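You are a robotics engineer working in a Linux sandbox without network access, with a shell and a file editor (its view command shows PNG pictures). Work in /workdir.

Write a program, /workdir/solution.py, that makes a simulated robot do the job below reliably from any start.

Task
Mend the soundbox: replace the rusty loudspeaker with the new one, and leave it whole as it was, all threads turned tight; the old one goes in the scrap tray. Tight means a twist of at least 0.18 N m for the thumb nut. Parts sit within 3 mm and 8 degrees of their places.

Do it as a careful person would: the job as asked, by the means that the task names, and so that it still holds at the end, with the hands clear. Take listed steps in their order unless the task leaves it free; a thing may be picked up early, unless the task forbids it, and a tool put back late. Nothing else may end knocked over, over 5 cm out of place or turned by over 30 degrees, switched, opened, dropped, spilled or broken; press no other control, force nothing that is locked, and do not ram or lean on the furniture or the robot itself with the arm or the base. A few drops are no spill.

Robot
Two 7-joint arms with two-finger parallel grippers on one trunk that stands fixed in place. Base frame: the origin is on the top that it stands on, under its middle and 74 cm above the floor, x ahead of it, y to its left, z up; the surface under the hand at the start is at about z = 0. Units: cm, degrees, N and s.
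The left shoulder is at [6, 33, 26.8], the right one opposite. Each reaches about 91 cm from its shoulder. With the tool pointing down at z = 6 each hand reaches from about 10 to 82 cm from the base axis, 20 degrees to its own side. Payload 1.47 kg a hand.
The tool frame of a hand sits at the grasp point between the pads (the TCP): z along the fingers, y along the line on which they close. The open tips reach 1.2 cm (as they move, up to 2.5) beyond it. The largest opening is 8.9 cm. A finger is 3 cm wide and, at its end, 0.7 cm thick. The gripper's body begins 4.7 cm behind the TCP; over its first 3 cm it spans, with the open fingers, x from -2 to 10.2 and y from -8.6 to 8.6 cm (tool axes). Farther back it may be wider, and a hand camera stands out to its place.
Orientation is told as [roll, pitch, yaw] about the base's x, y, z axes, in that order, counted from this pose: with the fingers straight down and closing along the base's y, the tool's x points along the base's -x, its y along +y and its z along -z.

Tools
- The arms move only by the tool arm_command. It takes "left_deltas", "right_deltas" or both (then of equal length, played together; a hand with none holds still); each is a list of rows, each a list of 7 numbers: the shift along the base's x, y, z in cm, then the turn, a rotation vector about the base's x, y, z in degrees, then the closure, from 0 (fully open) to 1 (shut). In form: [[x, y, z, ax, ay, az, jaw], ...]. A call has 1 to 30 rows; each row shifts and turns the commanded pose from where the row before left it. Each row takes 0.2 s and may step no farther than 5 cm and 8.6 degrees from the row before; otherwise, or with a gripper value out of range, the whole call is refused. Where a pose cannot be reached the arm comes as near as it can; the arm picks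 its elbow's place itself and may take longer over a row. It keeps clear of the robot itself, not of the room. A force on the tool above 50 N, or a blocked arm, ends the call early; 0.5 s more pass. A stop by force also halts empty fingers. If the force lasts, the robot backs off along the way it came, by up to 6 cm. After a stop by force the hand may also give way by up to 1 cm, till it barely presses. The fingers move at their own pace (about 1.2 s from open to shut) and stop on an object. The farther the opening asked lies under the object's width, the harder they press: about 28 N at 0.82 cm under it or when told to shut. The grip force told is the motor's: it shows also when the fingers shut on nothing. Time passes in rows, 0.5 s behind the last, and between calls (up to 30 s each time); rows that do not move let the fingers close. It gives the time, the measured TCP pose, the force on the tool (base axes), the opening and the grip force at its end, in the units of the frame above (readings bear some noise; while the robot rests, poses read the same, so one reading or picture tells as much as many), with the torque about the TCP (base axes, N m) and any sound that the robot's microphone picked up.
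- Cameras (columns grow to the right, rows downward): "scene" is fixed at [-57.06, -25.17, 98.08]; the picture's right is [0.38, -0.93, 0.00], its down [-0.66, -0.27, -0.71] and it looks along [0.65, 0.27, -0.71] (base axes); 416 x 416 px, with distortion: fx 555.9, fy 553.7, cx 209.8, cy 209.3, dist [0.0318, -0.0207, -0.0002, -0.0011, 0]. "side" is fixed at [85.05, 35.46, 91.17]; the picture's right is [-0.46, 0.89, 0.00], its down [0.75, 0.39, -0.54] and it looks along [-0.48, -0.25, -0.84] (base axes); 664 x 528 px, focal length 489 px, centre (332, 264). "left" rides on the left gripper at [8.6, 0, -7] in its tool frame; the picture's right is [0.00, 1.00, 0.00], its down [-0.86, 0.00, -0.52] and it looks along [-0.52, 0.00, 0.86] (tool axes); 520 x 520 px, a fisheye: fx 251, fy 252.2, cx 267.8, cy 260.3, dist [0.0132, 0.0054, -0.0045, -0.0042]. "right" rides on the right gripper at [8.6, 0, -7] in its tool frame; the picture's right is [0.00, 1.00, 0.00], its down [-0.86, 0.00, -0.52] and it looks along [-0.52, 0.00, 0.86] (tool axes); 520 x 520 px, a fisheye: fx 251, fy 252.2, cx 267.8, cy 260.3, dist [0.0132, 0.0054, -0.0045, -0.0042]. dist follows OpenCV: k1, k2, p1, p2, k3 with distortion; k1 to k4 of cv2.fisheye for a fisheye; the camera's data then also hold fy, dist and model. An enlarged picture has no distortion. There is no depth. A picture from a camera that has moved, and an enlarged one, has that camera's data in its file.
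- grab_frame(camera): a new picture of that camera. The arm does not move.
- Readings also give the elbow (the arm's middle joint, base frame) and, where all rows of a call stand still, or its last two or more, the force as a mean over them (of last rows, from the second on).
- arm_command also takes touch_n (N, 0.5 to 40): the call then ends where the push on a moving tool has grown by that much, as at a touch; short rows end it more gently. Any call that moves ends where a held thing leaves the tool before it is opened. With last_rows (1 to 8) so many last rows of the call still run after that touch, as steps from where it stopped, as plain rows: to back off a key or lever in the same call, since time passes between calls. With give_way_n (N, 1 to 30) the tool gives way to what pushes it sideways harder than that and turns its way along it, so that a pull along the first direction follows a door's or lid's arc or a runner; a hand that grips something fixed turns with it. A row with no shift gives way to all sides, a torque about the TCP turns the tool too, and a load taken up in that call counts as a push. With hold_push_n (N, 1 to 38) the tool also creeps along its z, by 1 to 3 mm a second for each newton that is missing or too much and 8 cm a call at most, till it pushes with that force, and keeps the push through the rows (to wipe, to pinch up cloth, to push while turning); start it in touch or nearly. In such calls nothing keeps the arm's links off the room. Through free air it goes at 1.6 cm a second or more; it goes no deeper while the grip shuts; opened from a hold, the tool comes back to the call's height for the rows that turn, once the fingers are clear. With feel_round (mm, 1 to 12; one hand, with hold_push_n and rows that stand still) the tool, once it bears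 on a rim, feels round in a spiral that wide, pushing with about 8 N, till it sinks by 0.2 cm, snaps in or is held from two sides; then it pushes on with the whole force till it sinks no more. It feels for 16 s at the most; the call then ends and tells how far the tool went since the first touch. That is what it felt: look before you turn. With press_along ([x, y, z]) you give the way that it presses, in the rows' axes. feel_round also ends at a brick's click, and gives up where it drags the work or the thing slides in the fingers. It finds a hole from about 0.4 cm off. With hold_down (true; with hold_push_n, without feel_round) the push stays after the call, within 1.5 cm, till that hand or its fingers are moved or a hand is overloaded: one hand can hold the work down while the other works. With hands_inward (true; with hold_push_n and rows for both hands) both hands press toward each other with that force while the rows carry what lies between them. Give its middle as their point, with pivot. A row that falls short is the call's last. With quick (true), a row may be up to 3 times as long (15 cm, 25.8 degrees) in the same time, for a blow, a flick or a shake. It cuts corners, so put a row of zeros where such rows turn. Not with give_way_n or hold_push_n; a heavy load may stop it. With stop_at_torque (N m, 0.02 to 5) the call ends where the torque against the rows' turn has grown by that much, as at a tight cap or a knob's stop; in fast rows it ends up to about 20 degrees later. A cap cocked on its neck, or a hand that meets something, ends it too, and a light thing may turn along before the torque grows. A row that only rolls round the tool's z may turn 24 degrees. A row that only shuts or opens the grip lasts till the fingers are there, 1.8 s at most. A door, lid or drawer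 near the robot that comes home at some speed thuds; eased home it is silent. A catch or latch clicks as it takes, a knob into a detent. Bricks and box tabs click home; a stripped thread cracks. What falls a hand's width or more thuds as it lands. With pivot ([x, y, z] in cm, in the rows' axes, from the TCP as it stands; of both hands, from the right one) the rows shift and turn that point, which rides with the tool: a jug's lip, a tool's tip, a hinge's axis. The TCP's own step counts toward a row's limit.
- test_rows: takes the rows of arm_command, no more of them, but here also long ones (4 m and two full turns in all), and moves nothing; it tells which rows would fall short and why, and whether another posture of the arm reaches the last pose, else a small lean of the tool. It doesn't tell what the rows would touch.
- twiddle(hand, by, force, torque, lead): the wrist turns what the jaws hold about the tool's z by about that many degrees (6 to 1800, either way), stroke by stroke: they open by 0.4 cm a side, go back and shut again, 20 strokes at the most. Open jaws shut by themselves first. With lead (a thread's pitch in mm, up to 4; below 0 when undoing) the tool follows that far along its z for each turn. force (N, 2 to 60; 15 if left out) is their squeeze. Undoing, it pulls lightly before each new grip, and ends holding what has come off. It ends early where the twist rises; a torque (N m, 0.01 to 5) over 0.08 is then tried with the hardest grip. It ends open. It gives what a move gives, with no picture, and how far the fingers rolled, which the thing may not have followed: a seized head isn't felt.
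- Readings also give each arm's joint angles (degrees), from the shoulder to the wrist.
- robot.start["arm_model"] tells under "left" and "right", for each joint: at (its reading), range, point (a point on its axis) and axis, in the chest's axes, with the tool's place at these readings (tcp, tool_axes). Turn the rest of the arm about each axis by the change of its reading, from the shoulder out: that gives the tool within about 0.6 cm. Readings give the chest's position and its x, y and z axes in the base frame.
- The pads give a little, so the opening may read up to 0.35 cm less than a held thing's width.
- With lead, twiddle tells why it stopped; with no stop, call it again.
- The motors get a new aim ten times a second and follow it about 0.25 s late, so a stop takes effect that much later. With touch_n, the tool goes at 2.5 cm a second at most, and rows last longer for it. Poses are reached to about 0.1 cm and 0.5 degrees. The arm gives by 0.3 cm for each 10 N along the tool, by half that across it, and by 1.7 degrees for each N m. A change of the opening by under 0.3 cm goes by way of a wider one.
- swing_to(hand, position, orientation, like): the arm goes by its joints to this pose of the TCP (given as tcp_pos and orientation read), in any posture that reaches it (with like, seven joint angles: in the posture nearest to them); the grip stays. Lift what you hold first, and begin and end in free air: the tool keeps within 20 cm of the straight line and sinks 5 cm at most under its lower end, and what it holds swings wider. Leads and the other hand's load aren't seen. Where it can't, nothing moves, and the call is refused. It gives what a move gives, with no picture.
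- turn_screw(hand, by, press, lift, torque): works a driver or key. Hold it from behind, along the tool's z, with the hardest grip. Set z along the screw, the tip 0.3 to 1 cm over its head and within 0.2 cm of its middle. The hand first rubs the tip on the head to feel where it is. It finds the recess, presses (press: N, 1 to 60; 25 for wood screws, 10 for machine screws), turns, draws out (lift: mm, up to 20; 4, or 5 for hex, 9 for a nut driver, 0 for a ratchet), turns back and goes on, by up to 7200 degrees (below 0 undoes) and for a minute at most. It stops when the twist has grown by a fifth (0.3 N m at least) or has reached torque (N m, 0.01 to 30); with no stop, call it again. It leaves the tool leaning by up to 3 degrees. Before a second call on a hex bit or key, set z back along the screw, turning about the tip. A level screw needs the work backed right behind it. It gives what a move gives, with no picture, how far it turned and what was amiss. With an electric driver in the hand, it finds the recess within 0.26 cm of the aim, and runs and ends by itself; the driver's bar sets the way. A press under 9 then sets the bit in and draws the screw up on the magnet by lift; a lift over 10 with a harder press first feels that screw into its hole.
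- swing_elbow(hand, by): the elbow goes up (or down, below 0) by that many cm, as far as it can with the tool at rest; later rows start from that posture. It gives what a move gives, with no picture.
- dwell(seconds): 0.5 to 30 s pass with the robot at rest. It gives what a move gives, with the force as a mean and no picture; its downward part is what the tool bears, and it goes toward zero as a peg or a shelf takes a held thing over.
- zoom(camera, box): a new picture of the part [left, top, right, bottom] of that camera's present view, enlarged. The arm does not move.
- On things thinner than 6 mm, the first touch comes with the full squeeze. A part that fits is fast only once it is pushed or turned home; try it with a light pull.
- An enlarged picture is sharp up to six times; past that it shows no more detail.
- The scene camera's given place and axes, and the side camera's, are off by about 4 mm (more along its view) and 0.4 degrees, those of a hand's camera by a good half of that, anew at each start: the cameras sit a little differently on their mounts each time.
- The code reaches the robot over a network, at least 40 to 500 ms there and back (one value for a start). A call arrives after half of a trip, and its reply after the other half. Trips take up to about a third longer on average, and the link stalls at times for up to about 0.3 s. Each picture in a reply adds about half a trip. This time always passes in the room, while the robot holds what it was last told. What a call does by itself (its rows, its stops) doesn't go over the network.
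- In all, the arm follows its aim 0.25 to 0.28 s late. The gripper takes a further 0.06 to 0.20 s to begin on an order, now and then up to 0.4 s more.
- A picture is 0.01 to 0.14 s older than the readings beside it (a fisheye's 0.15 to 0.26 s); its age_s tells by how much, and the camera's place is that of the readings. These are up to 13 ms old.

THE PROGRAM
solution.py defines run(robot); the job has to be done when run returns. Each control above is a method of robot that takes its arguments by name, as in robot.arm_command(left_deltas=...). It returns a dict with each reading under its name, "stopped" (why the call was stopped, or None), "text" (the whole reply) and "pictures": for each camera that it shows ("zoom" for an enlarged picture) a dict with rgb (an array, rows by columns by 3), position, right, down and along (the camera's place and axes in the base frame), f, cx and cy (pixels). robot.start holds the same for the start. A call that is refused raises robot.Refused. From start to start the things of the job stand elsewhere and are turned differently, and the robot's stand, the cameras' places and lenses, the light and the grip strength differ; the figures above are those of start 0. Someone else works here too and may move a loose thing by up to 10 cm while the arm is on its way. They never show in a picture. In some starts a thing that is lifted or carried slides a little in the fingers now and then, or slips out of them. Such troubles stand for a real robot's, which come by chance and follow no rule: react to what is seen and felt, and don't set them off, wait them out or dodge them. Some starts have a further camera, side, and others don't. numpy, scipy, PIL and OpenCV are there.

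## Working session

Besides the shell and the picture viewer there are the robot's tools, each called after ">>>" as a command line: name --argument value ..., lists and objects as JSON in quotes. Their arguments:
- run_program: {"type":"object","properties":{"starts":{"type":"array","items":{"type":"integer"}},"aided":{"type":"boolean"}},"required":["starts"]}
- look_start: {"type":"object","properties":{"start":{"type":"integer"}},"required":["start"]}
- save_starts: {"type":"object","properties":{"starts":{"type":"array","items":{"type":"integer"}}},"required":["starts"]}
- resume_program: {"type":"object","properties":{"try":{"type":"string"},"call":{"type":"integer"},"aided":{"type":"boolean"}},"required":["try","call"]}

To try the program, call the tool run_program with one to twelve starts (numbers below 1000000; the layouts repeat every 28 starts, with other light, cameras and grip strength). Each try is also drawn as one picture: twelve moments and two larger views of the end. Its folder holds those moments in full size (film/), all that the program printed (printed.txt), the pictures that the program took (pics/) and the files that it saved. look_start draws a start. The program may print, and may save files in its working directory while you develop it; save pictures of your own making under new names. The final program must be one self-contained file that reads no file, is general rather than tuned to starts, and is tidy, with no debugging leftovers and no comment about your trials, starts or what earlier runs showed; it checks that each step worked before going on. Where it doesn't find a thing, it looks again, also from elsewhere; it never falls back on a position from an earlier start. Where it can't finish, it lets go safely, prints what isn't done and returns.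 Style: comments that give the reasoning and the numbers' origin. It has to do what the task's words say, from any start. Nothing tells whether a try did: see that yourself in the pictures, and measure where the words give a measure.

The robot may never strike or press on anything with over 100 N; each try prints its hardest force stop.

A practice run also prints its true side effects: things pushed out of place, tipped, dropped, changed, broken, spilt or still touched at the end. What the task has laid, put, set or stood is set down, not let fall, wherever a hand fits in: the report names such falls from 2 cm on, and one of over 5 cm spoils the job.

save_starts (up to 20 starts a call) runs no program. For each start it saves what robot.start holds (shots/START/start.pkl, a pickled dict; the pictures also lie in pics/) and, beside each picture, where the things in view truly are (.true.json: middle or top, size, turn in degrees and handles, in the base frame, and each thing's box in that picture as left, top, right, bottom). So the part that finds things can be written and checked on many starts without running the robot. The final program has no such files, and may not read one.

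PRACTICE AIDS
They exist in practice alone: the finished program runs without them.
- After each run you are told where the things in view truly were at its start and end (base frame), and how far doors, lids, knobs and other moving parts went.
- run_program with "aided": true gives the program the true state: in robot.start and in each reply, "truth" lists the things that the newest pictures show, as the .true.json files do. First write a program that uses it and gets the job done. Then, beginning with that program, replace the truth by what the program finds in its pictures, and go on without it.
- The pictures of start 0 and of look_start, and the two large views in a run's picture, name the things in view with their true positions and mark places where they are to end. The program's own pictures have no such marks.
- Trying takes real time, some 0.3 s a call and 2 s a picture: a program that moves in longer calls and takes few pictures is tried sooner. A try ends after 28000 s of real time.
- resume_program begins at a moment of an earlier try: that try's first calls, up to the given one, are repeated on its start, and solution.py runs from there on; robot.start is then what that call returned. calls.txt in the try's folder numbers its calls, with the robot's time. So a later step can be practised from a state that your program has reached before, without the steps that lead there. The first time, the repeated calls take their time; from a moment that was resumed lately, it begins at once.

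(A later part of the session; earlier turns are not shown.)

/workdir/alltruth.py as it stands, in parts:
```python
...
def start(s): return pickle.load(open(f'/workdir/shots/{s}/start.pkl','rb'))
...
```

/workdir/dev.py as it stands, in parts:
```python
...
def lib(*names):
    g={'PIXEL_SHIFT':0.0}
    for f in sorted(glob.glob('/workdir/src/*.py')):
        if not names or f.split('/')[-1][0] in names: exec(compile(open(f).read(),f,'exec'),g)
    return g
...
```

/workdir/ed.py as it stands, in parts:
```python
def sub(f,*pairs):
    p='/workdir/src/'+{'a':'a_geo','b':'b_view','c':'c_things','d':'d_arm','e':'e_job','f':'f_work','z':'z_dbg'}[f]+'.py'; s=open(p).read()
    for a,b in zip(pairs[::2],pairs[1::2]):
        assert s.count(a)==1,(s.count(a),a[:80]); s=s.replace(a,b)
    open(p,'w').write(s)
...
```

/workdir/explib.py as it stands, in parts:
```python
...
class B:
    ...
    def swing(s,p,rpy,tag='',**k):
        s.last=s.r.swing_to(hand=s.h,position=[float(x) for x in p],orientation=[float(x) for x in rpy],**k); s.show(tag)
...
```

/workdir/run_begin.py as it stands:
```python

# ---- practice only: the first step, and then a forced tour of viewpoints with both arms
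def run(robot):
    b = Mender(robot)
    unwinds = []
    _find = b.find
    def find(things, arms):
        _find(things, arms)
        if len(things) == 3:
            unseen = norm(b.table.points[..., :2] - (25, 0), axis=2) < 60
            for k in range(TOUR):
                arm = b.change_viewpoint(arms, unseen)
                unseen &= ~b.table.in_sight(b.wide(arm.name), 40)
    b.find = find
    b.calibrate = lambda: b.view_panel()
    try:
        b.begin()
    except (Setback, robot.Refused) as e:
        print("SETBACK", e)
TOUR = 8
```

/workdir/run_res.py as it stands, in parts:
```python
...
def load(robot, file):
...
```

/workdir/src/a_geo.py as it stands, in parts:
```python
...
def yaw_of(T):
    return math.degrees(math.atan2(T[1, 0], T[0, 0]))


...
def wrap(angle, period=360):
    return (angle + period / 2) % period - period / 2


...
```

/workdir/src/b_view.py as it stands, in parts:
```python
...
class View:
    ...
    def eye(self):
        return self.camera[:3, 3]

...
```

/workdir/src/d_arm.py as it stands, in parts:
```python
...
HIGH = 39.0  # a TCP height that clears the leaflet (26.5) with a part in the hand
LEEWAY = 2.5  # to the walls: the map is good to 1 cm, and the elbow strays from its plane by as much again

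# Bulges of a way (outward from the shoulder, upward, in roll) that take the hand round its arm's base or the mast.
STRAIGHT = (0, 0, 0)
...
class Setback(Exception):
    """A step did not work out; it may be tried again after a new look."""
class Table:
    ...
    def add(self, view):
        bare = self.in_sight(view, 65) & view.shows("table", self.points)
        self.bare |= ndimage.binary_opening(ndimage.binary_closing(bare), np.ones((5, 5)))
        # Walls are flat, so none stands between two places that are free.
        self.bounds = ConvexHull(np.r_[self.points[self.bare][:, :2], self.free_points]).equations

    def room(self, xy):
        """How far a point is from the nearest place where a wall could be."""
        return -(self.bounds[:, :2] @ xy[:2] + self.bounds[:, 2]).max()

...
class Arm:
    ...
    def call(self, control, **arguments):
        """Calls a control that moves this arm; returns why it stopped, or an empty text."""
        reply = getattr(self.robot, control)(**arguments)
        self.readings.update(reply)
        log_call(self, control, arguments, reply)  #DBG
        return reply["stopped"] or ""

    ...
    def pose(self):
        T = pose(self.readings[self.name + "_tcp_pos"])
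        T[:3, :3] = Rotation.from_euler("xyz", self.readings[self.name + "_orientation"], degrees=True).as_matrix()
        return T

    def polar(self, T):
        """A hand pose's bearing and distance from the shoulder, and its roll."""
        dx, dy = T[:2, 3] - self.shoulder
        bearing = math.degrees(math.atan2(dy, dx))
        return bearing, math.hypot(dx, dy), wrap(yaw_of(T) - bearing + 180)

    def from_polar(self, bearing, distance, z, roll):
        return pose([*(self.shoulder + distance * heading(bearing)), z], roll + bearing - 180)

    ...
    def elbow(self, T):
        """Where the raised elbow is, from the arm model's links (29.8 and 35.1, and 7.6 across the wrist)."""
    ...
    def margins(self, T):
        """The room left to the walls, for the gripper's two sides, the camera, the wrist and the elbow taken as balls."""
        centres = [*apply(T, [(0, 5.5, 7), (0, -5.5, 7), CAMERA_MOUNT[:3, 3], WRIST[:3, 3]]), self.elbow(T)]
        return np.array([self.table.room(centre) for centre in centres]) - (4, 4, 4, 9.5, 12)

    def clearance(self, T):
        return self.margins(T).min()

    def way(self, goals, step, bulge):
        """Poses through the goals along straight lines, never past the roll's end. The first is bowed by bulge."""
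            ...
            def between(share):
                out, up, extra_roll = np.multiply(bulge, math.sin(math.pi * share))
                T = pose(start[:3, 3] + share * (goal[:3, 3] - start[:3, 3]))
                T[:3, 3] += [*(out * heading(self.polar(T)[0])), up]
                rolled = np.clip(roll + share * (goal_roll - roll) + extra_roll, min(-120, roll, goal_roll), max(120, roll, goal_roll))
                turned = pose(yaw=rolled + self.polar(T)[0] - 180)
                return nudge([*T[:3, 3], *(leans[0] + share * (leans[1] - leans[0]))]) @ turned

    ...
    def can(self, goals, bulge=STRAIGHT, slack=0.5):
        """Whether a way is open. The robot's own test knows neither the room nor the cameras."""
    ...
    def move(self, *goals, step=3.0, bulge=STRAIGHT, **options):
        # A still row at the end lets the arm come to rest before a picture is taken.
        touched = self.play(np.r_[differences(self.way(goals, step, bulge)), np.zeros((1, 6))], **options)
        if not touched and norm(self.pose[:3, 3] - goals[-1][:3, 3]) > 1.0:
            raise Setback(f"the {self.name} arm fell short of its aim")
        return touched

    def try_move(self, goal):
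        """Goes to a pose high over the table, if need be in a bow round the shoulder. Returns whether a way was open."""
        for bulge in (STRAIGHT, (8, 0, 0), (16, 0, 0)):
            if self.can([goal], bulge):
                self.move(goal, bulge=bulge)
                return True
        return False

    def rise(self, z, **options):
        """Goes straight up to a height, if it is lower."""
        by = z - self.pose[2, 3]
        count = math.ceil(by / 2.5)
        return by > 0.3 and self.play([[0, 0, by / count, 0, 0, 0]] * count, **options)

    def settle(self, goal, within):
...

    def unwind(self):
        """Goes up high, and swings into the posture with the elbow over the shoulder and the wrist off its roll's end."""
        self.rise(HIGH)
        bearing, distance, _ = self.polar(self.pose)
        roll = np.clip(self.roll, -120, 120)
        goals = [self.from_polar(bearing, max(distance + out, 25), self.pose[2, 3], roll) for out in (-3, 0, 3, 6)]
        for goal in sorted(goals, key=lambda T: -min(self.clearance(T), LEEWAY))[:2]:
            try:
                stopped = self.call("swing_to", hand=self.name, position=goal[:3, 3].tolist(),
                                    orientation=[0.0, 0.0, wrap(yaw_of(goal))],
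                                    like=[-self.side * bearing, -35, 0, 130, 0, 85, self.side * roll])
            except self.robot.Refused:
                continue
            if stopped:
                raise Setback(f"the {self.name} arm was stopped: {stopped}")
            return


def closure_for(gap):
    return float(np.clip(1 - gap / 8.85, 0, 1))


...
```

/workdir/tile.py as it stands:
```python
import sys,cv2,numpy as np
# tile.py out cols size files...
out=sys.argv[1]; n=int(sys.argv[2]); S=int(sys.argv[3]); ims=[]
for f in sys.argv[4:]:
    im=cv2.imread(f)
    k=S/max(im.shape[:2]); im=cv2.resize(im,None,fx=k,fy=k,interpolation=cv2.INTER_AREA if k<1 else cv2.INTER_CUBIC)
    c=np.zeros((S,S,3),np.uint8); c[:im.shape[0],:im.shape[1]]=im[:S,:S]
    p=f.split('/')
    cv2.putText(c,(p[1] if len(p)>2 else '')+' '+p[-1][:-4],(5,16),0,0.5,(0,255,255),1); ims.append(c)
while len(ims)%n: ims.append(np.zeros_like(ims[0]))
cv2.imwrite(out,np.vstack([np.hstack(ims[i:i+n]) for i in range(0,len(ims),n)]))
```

>>> run_program --starts '[188,20,180]' --aided true

```text
start 188: the program ran to its end; ended at 56 s after 38 calls; force stops 0; side effects: none; picture: runs/056_start188/film.png
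truly, at the start (base frame, cm): speaker panel middle [15.4, -11.9, 4.5], turned -94.0 degrees; new loudspeaker middle [15.7, 19.6, 2.5], turned -169.0 degrees; rear cover middle [15.4, -11.9, 5.7], turned -94.0 degrees; thumb nut middle [15.8, -6.0, 8.0], turned -94.0 degrees; thumb nut middle [15.0, -17.8, 8.0], turned -94.0 degrees; pod scrap top [22.0, -47.4, 0.4], turned -60.0 degrees; leaflet middle [39.5, -3.7, 13.3], turned -84.0 degrees; scrap tray middle [22.0, -47.4, 1.5], turned -60.0 degrees
truly, at the end (base frame, cm): speaker panel middle [15.4, -11.9, 4.5], turned -94.0 degrees; new loudspeaker middle [15.7, 19.6, 2.5], turned -169.0 degrees; rear cover middle [15.4, -11.9, 5.7], turned -94.0 degrees; thumb nut middle [15.8, -6.0, 8.0], turned -94.0 degrees; thumb nut middle [15.0, -17.8, 8.0], turned -94.0 degrees; pod scrap top [22.0, -47.4, 0.4], turned -60.0 degrees; leaflet middle [39.5, -3.7, 13.3], turned -84.0 degrees; spares board middle [11.9, 12.6, 0.8], turned -104.0 degrees; scrap tray middle [22.0, -47.4, 1.5], turned -60.0 degrees

start 20: the program ran to its end; ended at 96 s after 149 calls; force stops 0; side effects: none; picture: runs/056_start20/film.png
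truly, at the start (base frame, cm): speaker panel middle [15.4, -11.9, 4.5], turned -94.0 degrees; new loudspeaker middle [15.7, 19.6, 2.5], turned -169.0 degrees; rear cover middle [15.4, -11.9, 5.7], turned -94.0 degrees; thumb nut middle [15.8, -6.0, 8.0], turned -94.0 degrees; thumb nut middle [15.0, -17.8, 8.0], turned -94.0 degrees; pod scrap top [22.0, -47.4, 0.4], turned -60.0 degrees; leaflet middle [39.5, -3.7, 13.3], turned -84.0 degrees; scrap tray middle [22.0, -47.4, 1.5], turned -60.0 degrees; spares board middle [11.9, 12.6, 0.8], turned -104.0 degrees
truly, at the end (base frame, cm): speaker panel middle [15.4, -11.9, 4.5], turned -94.0 degrees; new loudspeaker middle [15.7, 19.6, 2.5], turned -169.0 degrees; rear cover middle [15.4, -11.9, 5.7], turned -94.0 degrees; thumb nut middle [15.8, -6.0, 8.0], turned -94.0 degrees; thumb nut middle [15.0, -17.8, 8.0], turned -94.0 degrees; pod scrap top [22.0, -47.4, 0.4], turned -60.0 degrees; leaflet middle [39.5, -3.7, 13.3], turned -84.0 degrees; spares board middle [11.9, 12.6, 0.8], turned -104.0 degrees; scrap tray middle [22.0, -47.4, 1.5], turned -60.0 degrees

start 180: the program ran to its end; ended at 51 s after 32 calls; force stops 0; side effects: none; picture: runs/056_start180/film.png
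truly, at the start (base frame, cm): speaker panel middle [19.3, -13.2, 4.5], turned -54.0 degrees; new loudspeaker middle [25.6, 21.3, 2.8], turned -110.0 degrees; rear cover middle [19.3, -13.2, 5.7], turned -54.0 degrees; thumb nut middle [15.8, -8.4, 8.0], turned -54.0 degrees; thumb nut middle [22.8, -17.9, 8.0], turned -54.0 degrees; pod scrap top [25.1, -47.2, 0.4], turned -109.0 degrees; leaflet middle [50.9, -8.2, 13.3], turned -95.0 degrees; scrap tray middle [25.1, -47.2, 1.5], turned -109.0 degrees; spares board middle [22.0, 16.0, 0.8], turned -117.0 degrees
truly, at the end (base frame, cm): speaker panel middle [19.3, -13.2, 4.5], turned -54.0 degrees; new loudspeaker middle [25.6, 21.3, 2.8], turned -110.0 degrees; rear cover middle [19.3, -13.2, 5.7], turned -54.0 degrees; thumb nut middle [15.8, -8.4, 8.0], turned -54.0 degrees; thumb nut middle [22.8, -17.9, 8.0], turned -54.0 degrees; pod scrap top [25.1, -47.2, 0.4], turned -109.0 degrees; scrap tray middle [25.1, -47.2, 1.5], turned -109.0 degrees
SETBACK the left arm was stopped: stopped in row 11 (left hand): the arm was blocked (forearm on something outside); the commanded pose is now the measured one
```

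```bash
cd /workdir && grep -v cannot runs/056_start180/log.txt | cut -c1-220 | tail -40; cat runs/056_start180/printed.txt | head; ls runs/056_start180
```

```text
2 l arm 3  [38.49 -6.93 38.83] [0.0, 0.0, -0.1] F [0.4, -0.7, 0.2] gap 8.88 e 0 j 4 -129  
3 l swi 0  [36.64 -4.61 38.80] [0.0, -0.1, 9.3] F [0.3, -0.8, -0.2] gap 8.88 e 0 j 3 -120  
4 r arm 3  [35.39 -53.38 39.01] [0.0, 0.0, -0.1] F [-1.1, 0.3, 0.2] gap 8.86 e 4 j 16 139  
5 r swi 0  [32.92 -51.63 39.02] [-0.2, 0.0, 25.2] F [0.4, -0.3, -0.2] gap 8.86 e 2 j 6 117  
   fit 1  panel [19.19 -13.13 0.05] yaw 125.8 tilt 0.2 edges 0.96 col 0.86
   fit 2  new loudspeaker [25.41 21.11 1.35] yaw 70.1 tilt 10.8 edges 0.94 col 0.92
   fit 3  scrap tray [24.96 -47.30 -0.00] yaw 71.0 tilt 0.0 edges 0.96 col 0.96
15 r arm 30  [31.05 -30.62 38.88] [0.3, 0.0, -111.3] F [-0.7, -0.2, 0.1] gap 8.86 e -6 j -10 -54  
18 r arm 9  [30.62 -25.15 39.04] [0.3, -0.2, -51.8] F [-0.1, 0.2, 0.1] gap 8.86 e -8 j -14 -97  
25 l arm 30  [49.27 14.37 39.13] [-0.2, 0.0, -131.8] F [0.1, -0.1, 0.0] gap 8.88 e 0 j -6 72  
27 l arm 7  [51.84 18.21 39.20] [0.1, 0.1, -88.0] F [0.0, 0.1, 1.3] gap 8.88 e 0 j -9 110  
30 r arm 14  [6.06 3.23 39.02] [-0.1, 0.1, -35.0] F [0.8, -0.7, 0.8] gap 8.86 e 6 j 25 -65  
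37 r arm 28  [42.08 -33.16 39.28] [0.1, 0.1, 124.9] F [-0.3, 0.7, 0.1] gap 8.86 e 2 j 7 52  
42 r arm 21  [5.89 -58.87 38.68] [0.2, 0.0, -20.0] F [-0.2, 0.2, -0.7] gap 8.86 e -9 j -15 124  
44 r arm 1  [5.87 -58.98 38.99] [0.1, 0.0, -19.9] F [-0.5, -0.5, 0.6] gap 8.86 e -9 j -15 124  
46 l arm 9  [51.66 18.10 39.05] [0.1, 0.1, -142.9] F [-0.2, 0.0, 0.4] gap 8.88 e 0 j -7 55  
49 l arm 13  [39.80 30.06 38.74] [-0.1, 0.2, -85.0] F [0.6, -1.2, -0.6] gap 8.88 e 4 j -13 106 stopped in row 11 (left hand): the arm was blocked (forearm on something outside); the commanded pose is now t ['the left for
50 l arm 3  [47.50 26.86 38.91] [0.1, 0.1, -100.1] F [0.1, 0.5, 0.7] gap 8.88 e 1 j -15 91  ['the left forearm leant on something, up to 15 N']
SETBACK the left arm was stopped: stopped in row 11 (left hand): the arm was blocked (forearm on something outside); the commanded pose is now the measured one
calls.txt
film
film.png
fit001.jpg
fit001.pkl
fit002.jpg
fit002.pkl
fit003.jpg
fit003.pkl
log.txt
pics
printed.txt
solution.py
```

View /workdir/runs/056_start180/film.png

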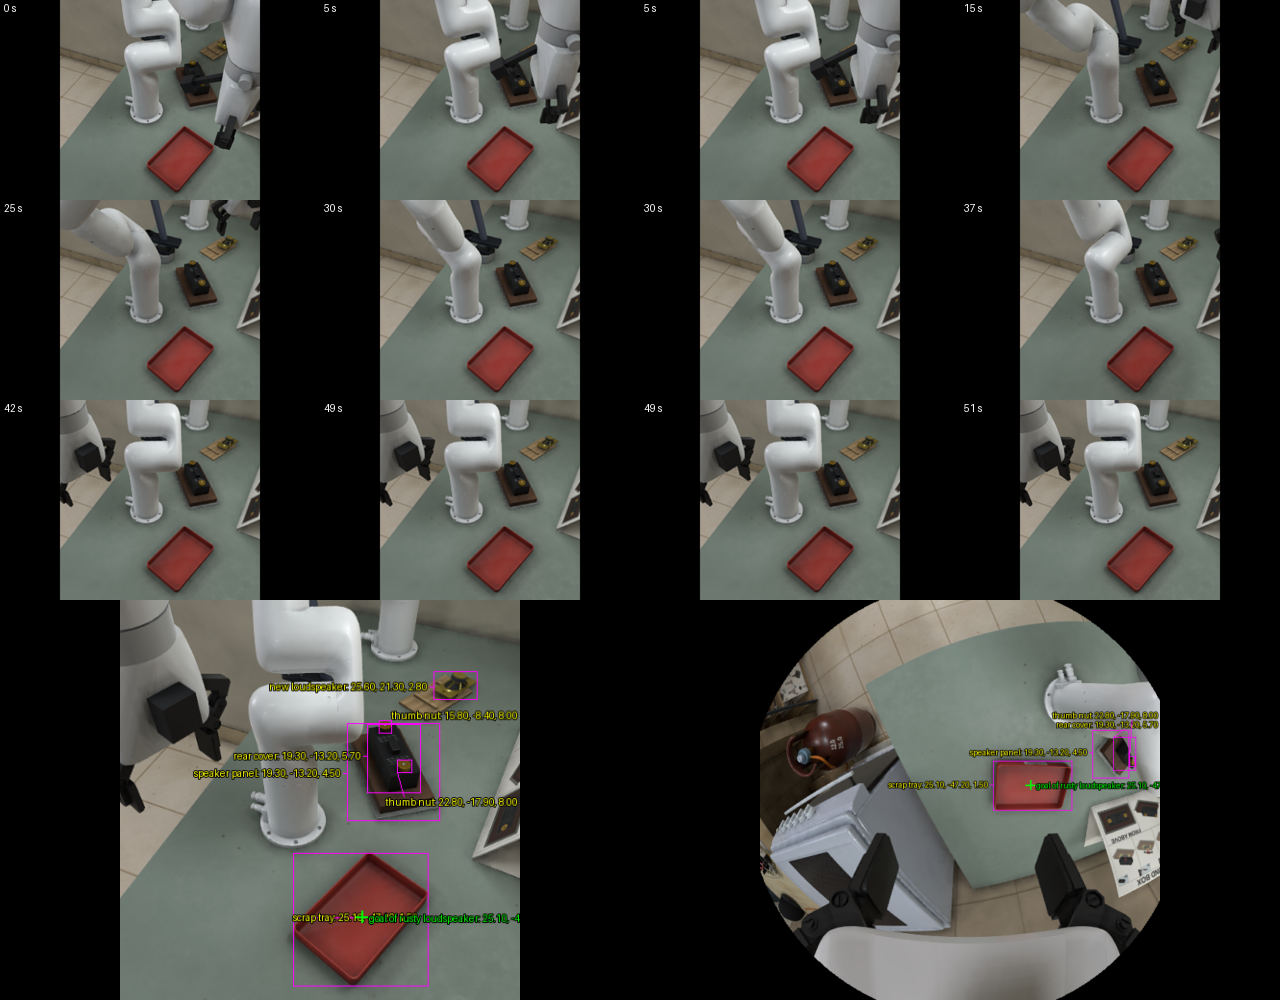

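```bash
cd /workdir && ls runs/056_start180/pics | grep png; cat runs/056_start180/calls.txt | tail -8 | cut -c1-200; grep -n "forearm" runs/050_start180/log.txt | cut -c1-260 | head -5
```

```text
000_left.png
000_right.png
000_scene.png
000_side.png
006_left.png
007_zoom.png
008_zoom.png
009_zoom.png
014_right.png
019_left.png
023_right.png
027_right.png
031_right.png
035_left.png
25 42.6 s grab_frame
26 43.6 s arm_command
27 43.7 s test_rows
28 46.1 s arm_command
29 46.3 s grab_frame
30 46.6 s test_rows
31 49.3 s arm_command
32 50.5 s arm_command
16:17 l arm 14  [34.40 14.06 38.60] [-0.3, 0.0, 31.6] F [0.4, -0.7, -0.2] gap 8.88 e 0 j -1 -114 stopped in row 8 (left hand): the arm was blocked (forearm on something outside); the commanded pose is now th ['the left forearm leant on something, up to 36 N', 
17:SETBACK the left arm was stopped: stopped in row 8 (left hand): the arm was blocked (forearm on something outside); the commanded pose is now the measured one
19:20 l swi 0  [33.57 14.70 39.05] [-0.1, -0.3, 31.6] F [-0.6, -0.2, 0.1] gap 8.88 e -1 j 2 -116 stopped (left hand): the arm was blocked (forearm on something outside); the commanded pose is now the measure ['the left forearm leant on something, up to 86 N', 
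20:SETBACK the left arm was stopped: stopped (left hand): the arm was blocked (forearm on something outside); the commanded pose is now the measured one
21:22 l swi 0  [32.06 15.71 39.06] [-0.2, -0.6, 31.5] F [0.0, 0.1, 1.3] gap 8.88 e -1 j 4 -117 stopped (left hand): the arm was blocked (forearm on something outside); the commanded pose is now the measure ['the left forearm leant on something, up to 69 N', 'h
```

```bash
cd /workdir && python3 tile.py /tmp/t.png 2 520 runs/056_start180/pics/000_side.png runs/056_start180/pics/000_scene.png runs/056_start180/pics/019_left.png runs/056_start180/pics/035_left.png; cat runs/056_start180/pics/000_side.json | head -c 600; python3 - <<'EOF'
import pickle,glob
import numpy as np
np.set_printoptions(precision=1,suppress=True)
for f in glob.glob('/workdir/shots/*/start.pkl')[:1]:
    s=pickle.load(open(f,'rb'))
    print(f)
    for k,v in s['arm_model']['left'].items(): print(k,np.array(v))
EOF
```

```text
{"position": [-2.75, -18.34, 108.69], "right": [0.3962, -0.9182, 0.0], "down": [-0.8885, -0.3834, -0.2522], "along": [0.2315, 0.0999, -0.9677], "f": 725.3, "cx": 332.0, "cy": 264.0, "age_s": 0.049}/workdir/shots/3/start.pkl
at [-56.4 -34.5  19.1 140.7  11.2  72.7 136.1]
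range [[-175.  175.]
 [-116.  118.]
 [-175.  175.]
 [  -3.  181.]
 [-175.  175.]
 [ -95.  178.]
 [-175.  175.]]
point [[ 6.  33.   0. ]
 [ 6.  33.   0. ]
 [-3.2 19.1 24.1]
 [ 0.5 21.6 26.9]
 [26.7 44.8 24. ]
 [26.7 44.8 24. ]
 [32.2 50.  14.3]]
axis [[ 0.   0.  -1. ]
 [-0.8  0.6  0. ]
 [ 0.3  0.5 -0.8]
 [-0.6  0.7  0.2]
 [-0.7 -0.7  0.3]
 [-0.7  0.7  0. ]
 [ 0.   0.   1. ]]
slides [False False False False False False False]
tcp [32.2 50.  -0.7]
tool_axes [[-1.  0.  0.]
 [ 0.  1.  0.]
 [-0.  0. -1.]]
```

View /tmp/t.png

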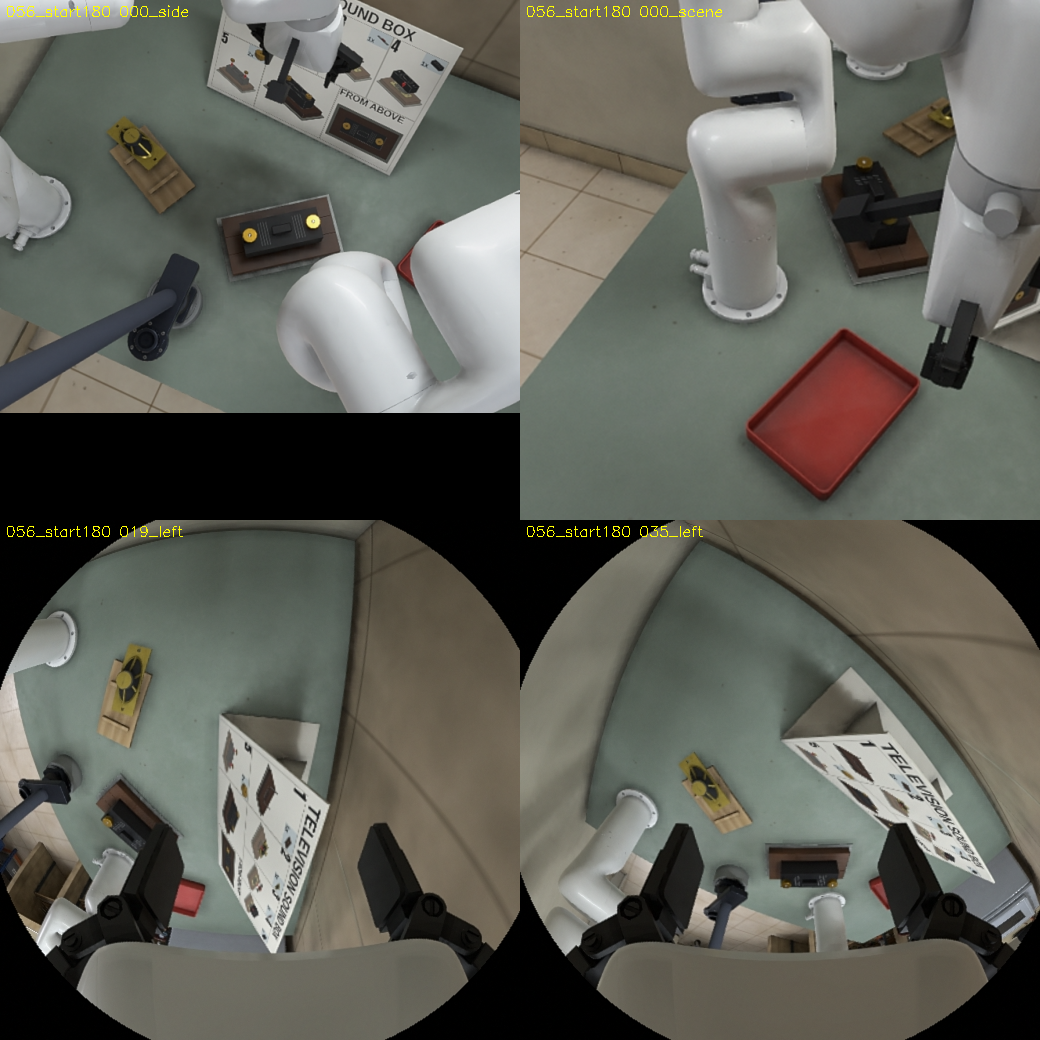

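```bash
cd /workdir && cat src/z_dbg.py | cut -c1-220; cat dev.py | head -40; cat runs/056_start180/pics/035_left.json | head -c 900
```

```text
#DBGFILE
import json
LOG = []
def log(*a):
    with open("log.txt", "a") as f:
        f.write(" ".join(map(str, a)) + "\n")
def r2(x): return "[" + " ".join(f"{v:.2f}" for v in x) + "]"
def log_call(arm, control, arguments, reply):
    n = arm.name
    extra = {k: v for k, v in arguments.items() if k in ("touch_n", "by", "torque", "feel_round")}
    known = ("stops so far", "stopped", "time", "left", "right", "chest", "head")
    more = [x[:160] for x in reply["text"].split("\n") if not x.startswith(known)]
    log(f"{reply['time']:.0f}", n[0], control[:3], len(arguments.get(n + "_deltas", [])), extra or "", r2(reply[n + "_tcp_pos"]), reply[n + "_orientation"], "F", reply[n + "_wrist_force"],
        "gap", reply[n + "_finger_gap"], "e", round(float(np.cross(heading(arm.polar(arm.pose @ WRIST)[0]), np.array(reply[n + "_elbow"][:2]) - arm.shoulder))), "j", round(reply[n + "_joint angles"][2]), round(reply[n + 
def log_test(arm, goals, reply):
    if "every row is in reach" not in reply["text"]:
        log("   cannot", arm.name, r2(goals[-1][:3, 3]), round(arm.polar(goals[-1])[2]), reply["text"][:200].replace("\n", " "))
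COUNT = [0]
def log_fit(bench, view, thing, T, edges, colours=0, tag=""):
    COUNT[0] += 1
    log("   fit", COUNT[0], tag, thing.name, r2(T[:3, 3]), f"yaw {yaw_of(T):.1f} tilt {tilt_of(T):.1f} edges {edges:.2f} col {colours:.2f}")
    im = np.ascontiguousarray(view.rgb[:, :, ::-1]).astype("u1")
    e = Edges(view, thing, T, bench.screens(thing, T))
    if len(e.points):
        e.match(2)
        for p, m, o in zip(e.pixels, e.matched, e.offset):
            cv2.circle(im, (int(p[0] * 8), int(p[1] * 8)), 6, (0, 255, 0) if m and abs(o) < 1.2 else (255, 0, 255), -1, cv2.LINE_AA, 3)
    cv2.putText(im, f"{COUNT[0]} {tag} {thing.name} {edges:.2f} {colours:.2f}", (5, 40), 0, .7, (0, 255, 255), 2)
    cv2.imwrite(f"fit{COUNT[0]:03d}.jpg", im)
    import pickle
    keep = {k: v for k, v in view.__dict__.items() if k not in ("rgb", "tints", "screens")}
    pickle.dump((keep, cv2.imencode(".png", view.rgb.astype("u1"))[1], thing.name, T, bench.arm.gap, bench.held, bench.panel.pose, [(p.name, q) for p, q in bench.built.items()], bench.carried and bench.carried.name), ope
def dump(self, index):
    import pickle
    ix = {id(t): i for i, t in enumerate(self.things)}; n = lambda t: None if t is None else ix[id(t)]
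    pickle.dump(dict(start=dict(self.robot.start), arm=self.arm.name, mount=self.arm.mount, focal=self.arm.focal_share, poses=[t.pose for t in self.things],
                     built={n(t): p for t, p in self.built.items()}, carried=n(self.carried), held=self.held, lost=n(self.lost), label=self.label, index=index,
                     bare=self.table.bare, bounds=self.table.bounds, closure=self.arm.closure, rolling=self.rolling), open(f"state{self.readings['time']:.0f}.pk", "wb"))
import sys,glob,json,numpy as np,cv2
def lib(*names):
    g={'PIXEL_SHIFT':0.0}
    for f in sorted(glob.glob('/workdir/src/*.py')):
        if not names or f.split('/')[-1][0] in names: exec(compile(open(f).read(),f,'exec'),g)
    return g
def load(f):
    f=glob.glob(f)[0] if '*' in f else f
    p=json.load(open(f[:-4]+'.json')); p['rgb']=cv2.imread(f)[:,:,::-1].copy(); return p
def draw(g,view,items,k=2,crop=None,match=False):
    im=cv2.resize(view.rgb[:,:,::-1].astype('u1'),None,fx=k,fy=k,interpolation=cv2.INTER_CUBIC)
    for it in items:
        shape,T=it[:2]; scr=[(s,t) for s,t,*_ in items if s is not shape]
        e=g['Edges'](view,shape,T,scr)
        if not len(e.points): continue
        e.match(2)
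        for p,m,o in zip(e.pixels,e.matched,e.offset):
            q=(p+.5)*k-.5; cv2.circle(im,(int(q[0]*8),int(q[1]*8)),8,(0,255,0) if m and abs(o)<1.2 else (255,0,255),-1,cv2.LINE_AA,3)
    return im
def sheet(ims,cols,size=None,out='/workdir/v/a.png'):
    if size: ims=[cv2.resize(i,None,fx=size/max(i.shape[:2]),fy=size/max(i.shape[:2]),interpolation=cv2.INTER_AREA) for i in ims]
    h=max(i.shape[0] for i in ims);w=max(i.shape[1] for i in ims)
    ims=[np.pad(i,((0,h-i.shape[0]),(0,w-i.shape[1]),(0,0))) for i in ims]
    while len(ims)%cols: ims.append(np.zeros_like(ims[0]))
    cv2.imwrite(out,np.vstack([np.hstack(ims[i:i+cols]) for i in range(0,len(ims),cols)]))
{"position": [58.33, 23.35, 46.15], "right": [0.6022, -0.7982, 0.0025], "down": [-0.685, -0.5152, 0.5151], "along": [-0.4098, -0.312, -0.8571], "f": 251.0, "cx": 267.8, "cy": 260.3, "fy": 252.2, "dist": [0.0132, 0.0054, -0.0045, -0.0042], "model": "fisheye", "age_s": 0.242}
```

```bash
cd /workdir && cat > /tmp/m180.py <<'EOF'
import sys; sys.path.insert(0,'/workdir')
from dev import *
g=lib('a','b','c','d')
np.set_printoptions(precision=2,suppress=True)
R='runs/056_start180/pics/'
names=['000_scene','000_side','000_left','000_right','006_left','014_right','019_left','023_right','027_right','031_right','035_left']
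views=[g['View'](load(R+n+'.png')) for n in names[:4]]
col={n.split('_')[1]:v.table_colour for n,v in zip(names,views)}
free=[(-25,45),(-25,-45),*(v.eye[:2] for v in views)]
free+=[np.array(p)+7*g['heading'](a) for p in ((38.5,-6.9),(35.4,-53.4)) for a in range(0,360,45)]
print(np.array(free[:6]))
t=g['Table'](free)
for n in names:
    v=g['View'](load(R+n+'.png'),col[n.split('_')[1]]); t.add(v)
    print(n, [round(t.room(np.array(p)),1) for p in ((-1.8,37.7),(-1.8,33.7),(6,33))])
im=np.zeros(t.bare.shape+(3,),'u1'); im[t.bare]=(0,160,0)
im=cv2.resize(im,None,fx=5,fy=5,interpolation=0)
P=lambda p:(int((p[1]+90)*5),int((p[0]+30)*5))
for p in free: cv2.circle(im,P(p),4,(0,0,255),-1)
from scipy.spatial import ConvexHull
pts=np.r_[t.points[t.bare][:,:2],t.free_points]; h=ConvexHull(pts)
for s in h.simplices: cv2.line(im,P(pts[s[0]]),P(pts[s[1]]),(255,255,255))
cv2.circle(im,P((-1.8,37.7)),60,(255,255,0),1); cv2.circle(im,P((6,33)),4,(255,255,0),-1)
cv2.imwrite('/tmp/t.png',im[::-1,::-1])
EOF
python3 /tmp/m180.py
```

```text
[[-25.    45.  ]
 [-25.   -45.  ]
 [ 33.8  -85.77]
 [ -2.75 -18.34]
 [ 29.79  -7.04]
 [ 26.88 -53.4 ]]
000_scene [np.float64(3.0), np.float64(7.0), np.float64(6.3)]
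000_side [np.float64(8.4), np.float64(12.4), np.float64(13.5)]
000_left [np.float64(8.6), np.float64(12.6), np.float64(13.7)]
000_right [np.float64(8.6), np.float64(12.6), np.float64(13.7)]
006_left [np.float64(9.2), np.float64(13.2), np.float64(14.5)]
014_right [np.float64(9.2), np.float64(13.2), np.float64(14.5)]
019_left [np.float64(9.2), np.float64(13.2), np.float64(14.5)]
023_right [np.float64(9.2), np.float64(13.2), np.float64(14.5)]
027_right [np.float64(9.2), np.float64(13.2), np.float64(14.5)]
031_right [np.float64(9.2), np.float64(13.2), np.float64(14.5)]
035_left [np.float64(10.3), np.float64(14.3), np.float64(15.0)]
```

View /tmp/t.png

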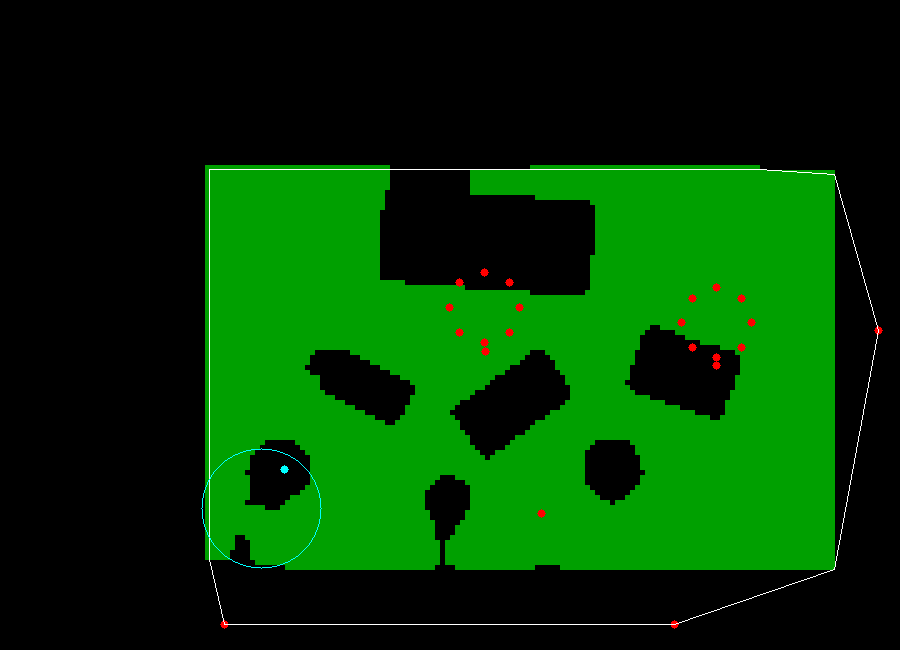

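```bash
cd /workdir && cat > /tmp/e2.py <<'EOF'
import sys; sys.path.insert(0,'/workdir')
from ed import *
between('d', '    def try_move(self, goal):', '    def rise(self, z, **options):', '''    def try_move(self, goal):
        """Goes to a pose high over the table, if need be in a bow round the shoulder. Returns whether a way was open."""
        for bulge in (STRAIGHT, (8, 0, 0), (16, 0, 0)):
            if self.can([goal], bulge):
                # On a long way the elbow strays from its plane by up to 9, so it is watched and kept off the walls.
                for stage in self.way([goal], 3, bulge)[:0:-3][::-1]:
                    self.move(stage)
                    room = self.table.room(np.array(self.readings[self.name + "_elbow"]))
                    if room < min(ELBOW_RADIUS + 2 * LEEWAY, self.table.room(self.elbow(stage)) - 1):
                        self.swing(stage)
                return True
        return False

''')
between('d', '    def unwind(self):', 'def closure_for(gap):', '''    def swing(self, goal):
        """Goes by the joints to a pose near by, into the posture with the elbow in its plane. Returns whether it could."""
        bearing, _, roll = self.polar(goal)
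        try:
            stopped = self.call("swing_to", hand=self.name, position=goal[:3, 3].tolist(), orientation=[0.0, 0.0, wrap(yaw_of(goal))],
                                like=[-self.side * bearing, -35, 0, 130, 0, 85, self.side * roll])
        except self.robot.Refused:
            return False
        if stopped:
            raise Setback(f"the {self.name} arm was stopped: {stopped}")
        return True

    def unwind(self):
        """Goes up high, and brings the elbow over the shoulder and the wrist off its roll's end."""
        self.rise(HIGH)
        bearing, distance, _ = self.polar(self.pose)
        roll = np.clip(self.roll, -120, 120)
        goals = [self.from_polar(bearing, max(distance + out, 25), self.pose[2, 3], roll) for out in (-3, 0, 3, 6)]
        for goal in sorted(goals, key=lambda T: -min(self.clearance(T), LEEWAY))[:2]:
            if self.swing(goal):
                return


''')
sub('d', '- (4, 4, 4, 9.5, 12)', '- (4, 4, 4, 9.5, ELBOW_RADIUS)',
 'LEEWAY = 2.5  # to the walls: the map is good to 1 cm, and the elbow strays from its plane by as much again\n',
 'LEEWAY = 2.5  # to the walls: the map is good to 1 cm, and the elbow strays from its plane by as much again\nELBOW_RADIUS = 12.0  # its housing stands out to one side of the joint\n')
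EOF
python3 /tmp/e2.py && sed -n '/def try_move/,/def settle/p;/def swing/,/^def differences/p' src/d_arm.py && python3 build.py run_begin.py
```

```text
    def try_move(self, goal):
        """Goes to a pose high over the table, if need be in a bow round the shoulder. Returns whether a way was open."""
        for bulge in (STRAIGHT, (8, 0, 0), (16, 0, 0)):
            if self.can([goal], bulge):
                # On a long way the elbow strays from its plane by up to 9, so it is watched and kept off the walls.
                for stage in self.way([goal], 3, bulge)[:0:-3][::-1]:
                    self.move(stage)
                    room = self.table.room(np.array(self.readings[self.name + "_elbow"]))
                    if room < min(ELBOW_RADIUS + 2 * LEEWAY, self.table.room(self.elbow(stage)) - 1):
                        self.swing(stage)
                return True
        return False

    def rise(self, z, **options):
        """Goes straight up to a height, if it is lower."""
        by = z - self.pose[2, 3]
        count = math.ceil(by / 2.5)
        return by > 0.3 and self.play([[0, 0, by / count, 0, 0, 0]] * count, **options)

    def settle(self, goal, within):
    def swing(self, goal):
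        """Goes by the joints to a pose near by, into the posture with the elbow in its plane. Returns whether it could."""
        bearing, _, roll = self.polar(goal)
        try:
            stopped = self.call("swing_to", hand=self.name, position=goal[:3, 3].tolist(), orientation=[0.0, 0.0, wrap(yaw_of(goal))],
                                like=[-self.side * bearing, -35, 0, 130, 0, 85, self.side * roll])
        except self.robot.Refused:
            return False
        if stopped:
            raise Setback(f"the {self.name} arm was stopped: {stopped}")
        return True

    def unwind(self):
        """Goes up high, and brings the elbow over the shoulder and the wrist off its roll's end."""
        self.rise(HIGH)
        bearing, distance, _ = self.polar(self.pose)
        roll = np.clip(self.roll, -120, 120)
        goals = [self.from_polar(bearing, max(distance + out, 25), self.pose[2, 3], roll) for out in (-3, 0, 3, 6)]
        for goal in sorted(goals, key=lambda T: -min(self.clearance(T), LEEWAY))[:2]:
            if self.swing(goal):
                return


def closure_for(gap):
    return float(np.clip(1 - gap / 8.85, 0, 1))


def differences(poses):
1728 lines
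```

>>> run_program --starts '[180,20,12,132,5]' --aided true

```text
start 180: the program ran to its end; ended at 133 s after 280 calls; force stops 0; side effects: none; picture: runs/057_start180/film.png
truly, at the start (base frame, cm): speaker panel middle [19.3, -13.2, 4.5], turned -54.0 degrees; new loudspeaker middle [25.6, 21.3, 2.8], turned -110.0 degrees; rear cover middle [19.3, -13.2, 5.7], turned -54.0 degrees; thumb nut middle [15.8, -8.4, 8.0], turned -54.0 degrees; thumb nut middle [22.8, -17.9, 8.0], turned -54.0 degrees; pod scrap top [25.1, -47.2, 0.4], turned -109.0 degrees; leaflet middle [50.9, -8.2, 13.3], turned -95.0 degrees; scrap tray middle [25.1, -47.2, 1.5], turned -109.0 degrees; spares board middle [22.0, 16.0, 0.8], turned -117.0 degrees
truly, at the end (base frame, cm): speaker panel middle [19.3, -13.2, 4.5], turned -54.0 degrees; new loudspeaker middle [25.6, 21.3, 2.8], turned -110.0 degrees; rear cover middle [19.3, -13.2, 5.7], turned -54.0 degrees; thumb nut middle [15.8, -8.4, 8.0], turned -54.0 degrees; thumb nut middle [22.8, -17.9, 8.0], turned -54.0 degrees; pod scrap top [25.1, -47.2, 0.4], turned -109.0 degrees
SETBACK the place is out of reach

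start 20: the program ran to its end; ended at 174 s after 270 calls; force stops 0; side effects: none; picture: runs/057_start20/film.png
truly, at the start (base frame, cm): speaker panel middle [15.4, -11.9, 4.5], turned -94.0 degrees; new loudspeaker middle [15.7, 19.6, 2.5], turned -169.0 degrees; rear cover middle [15.4, -11.9, 5.7], turned -94.0 degrees; thumb nut middle [15.8, -6.0, 8.0], turned -94.0 degrees; thumb nut middle [15.0, -17.8, 8.0], turned -94.0 degrees; pod scrap top [22.0, -47.4, 0.4], turned -60.0 degrees; leaflet middle [39.5, -3.7, 13.3], turned -84.0 degrees; scrap tray middle [22.0, -47.4, 1.5], turned -60.0 degrees; spares board middle [11.9, 12.6, 0.8], turned -104.0 degrees
truly, at the end (base frame, cm): speaker panel middle [15.4, -11.9, 4.5], turned -94.0 degrees; new loudspeaker middle [15.7, 19.6, 2.5], turned -169.0 degrees; rear cover middle [15.4, -11.9, 5.7], turned -94.0 degrees; thumb nut middle [15.8, -6.0, 8.0], turned -94.0 degrees; thumb nut middle [15.0, -17.8, 8.0], turned -94.0 degrees; pod scrap top [22.0, -47.4, 0.4], turned -60.0 degrees; spares board middle [11.9, 12.6, 0.8], turned -104.0 degrees
SETBACK the place is out of reach

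start 12: the program ran to its end; ended at 156 s after 189 calls; force stops 0; side effects: none; picture: runs/057_start12/film.png
truly, at the start (base frame, cm): speaker panel middle [19.3, -13.2, 4.5], turned -54.0 degrees; new loudspeaker middle [25.6, 21.3, 2.8], turned -110.0 degrees; rear cover middle [19.3, -13.2, 5.7], turned -54.0 degrees; thumb nut middle [15.8, -8.4, 8.0], turned -54.0 degrees; thumb nut middle [22.8, -17.9, 8.0], turned -54.0 degrees; pod scrap top [25.1, -47.2, 0.4], turned -109.0 degrees; leaflet middle [50.9, -8.2, 13.3], turned -94.0 degrees; scrap tray middle [25.1, -47.2, 1.5], turned -109.0 degrees; spares board middle [22.0, 16.0, 0.8], turned -117.0 degrees
truly, at the end (base frame, cm): speaker panel middle [19.3, -13.2, 4.5], turned -54.0 degrees; new loudspeaker middle [25.6, 21.3, 2.8], turned -110.0 degrees; rear cover middle [19.3, -13.2, 5.7], turned -54.0 degrees; thumb nut middle [15.8, -8.4, 8.0], turned -54.0 degrees; thumb nut middle [22.8, -17.9, 8.0], turned -54.0 degrees; pod scrap top [25.1, -47.2, 0.4], turned -109.0 degrees; leaflet middle [50.9, -8.2, 13.3], turned -94.0 degrees; scrap tray middle [25.1, -47.2, 1.5], turned -109.0 degrees; spares board middle [22.0, 16.0, 0.8], turned -117.0 degrees

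start 132: the program ran to its end; ended at 102 s after 258 calls; force stops 0; side effects: none; picture: runs/057_start132/film.png
truly, at the start (base frame, cm): speaker panel middle [15.4, -11.9, 4.5], turned -94.0 degrees; new loudspeaker middle [15.7, 19.6, 2.5], turned -169.0 degrees; rear cover middle [15.4, -11.9, 5.7], turned -94.0 degrees; thumb nut middle [15.8, -6.0, 8.0], turned -94.0 degrees; thumb nut middle [15.0, -17.8, 8.0], turned -94.0 degrees; pod scrap top [22.0, -47.4, 0.4], turned -60.0 degrees; leaflet middle [39.5, -3.7, 13.3], turned -84.0 degrees; scrap tray middle [22.0, -47.4, 1.5], turned -60.0 degrees
truly, at the end (base frame, cm): speaker panel middle [15.4, -11.9, 4.5], turned -94.0 degrees; new loudspeaker middle [15.7, 19.6, 2.5], turned -169.0 degrees; rear cover middle [15.4, -11.9, 5.7], turned -94.0 degrees; thumb nut middle [15.8, -6.0, 8.0], turned -94.0 degrees; thumb nut middle [15.0, -17.8, 8.0], turned -94.0 degrees; pod scrap top [22.0, -47.4, 0.4], turned -60.0 degrees; spares board middle [11.9, 12.6, 0.8], turned -104.0 degrees
SETBACK the place is out of reach

start 5: the program ran to its end; ended at 143 s after 112 calls; force stops 0; side effects: none; picture: runs/057_start5/film.png
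truly, at the start (base frame, cm): speaker panel middle [24.7, 20.2, 4.5], turned -153.0 degrees; new loudspeaker middle [50.4, 26.2, 1.6], turned 65.0 degrees; rear cover middle [24.7, 20.2, 5.7], turned -153.0 degrees; thumb nut middle [29.9, 22.8, 8.0], turned -153.0 degrees; thumb nut middle [19.4, 17.5, 8.0], turned -153.0 degrees; pod scrap top [11.9, -9.7, 0.4], turned -134.0 degrees; leaflet middle [52.7, 2.9, 13.3], turned -129.0 degrees; spares board middle [46.1, 37.9, 0.8], turned -130.0 degrees; scrap tray middle [11.9, -9.7, 1.5], turned -134.0 degrees
truly, at the end (base frame, cm): speaker panel middle [24.7, 20.2, 4.5], turned -153.0 degrees; new loudspeaker middle [50.4, 26.2, 1.6], turned 65.0 degrees; rear cover middle [24.7, 20.2, 5.7], turned -153.0 degrees; thumb nut middle [29.9, 22.8, 8.0], turned -153.0 degrees; thumb nut middle [19.4, 17.5, 8.0], turned -153.0 degrees; pod scrap top [11.9, -9.7, 0.4], turned -134.0 degrees; scrap tray middle [11.9, -9.7, 1.5], turned -134.0 degrees; leaflet middle [52.7, 2.9, 13.3], turned -129.0 degrees; spares board middle [46.1, 37.9, 0.8], turned -130.0 degrees
```

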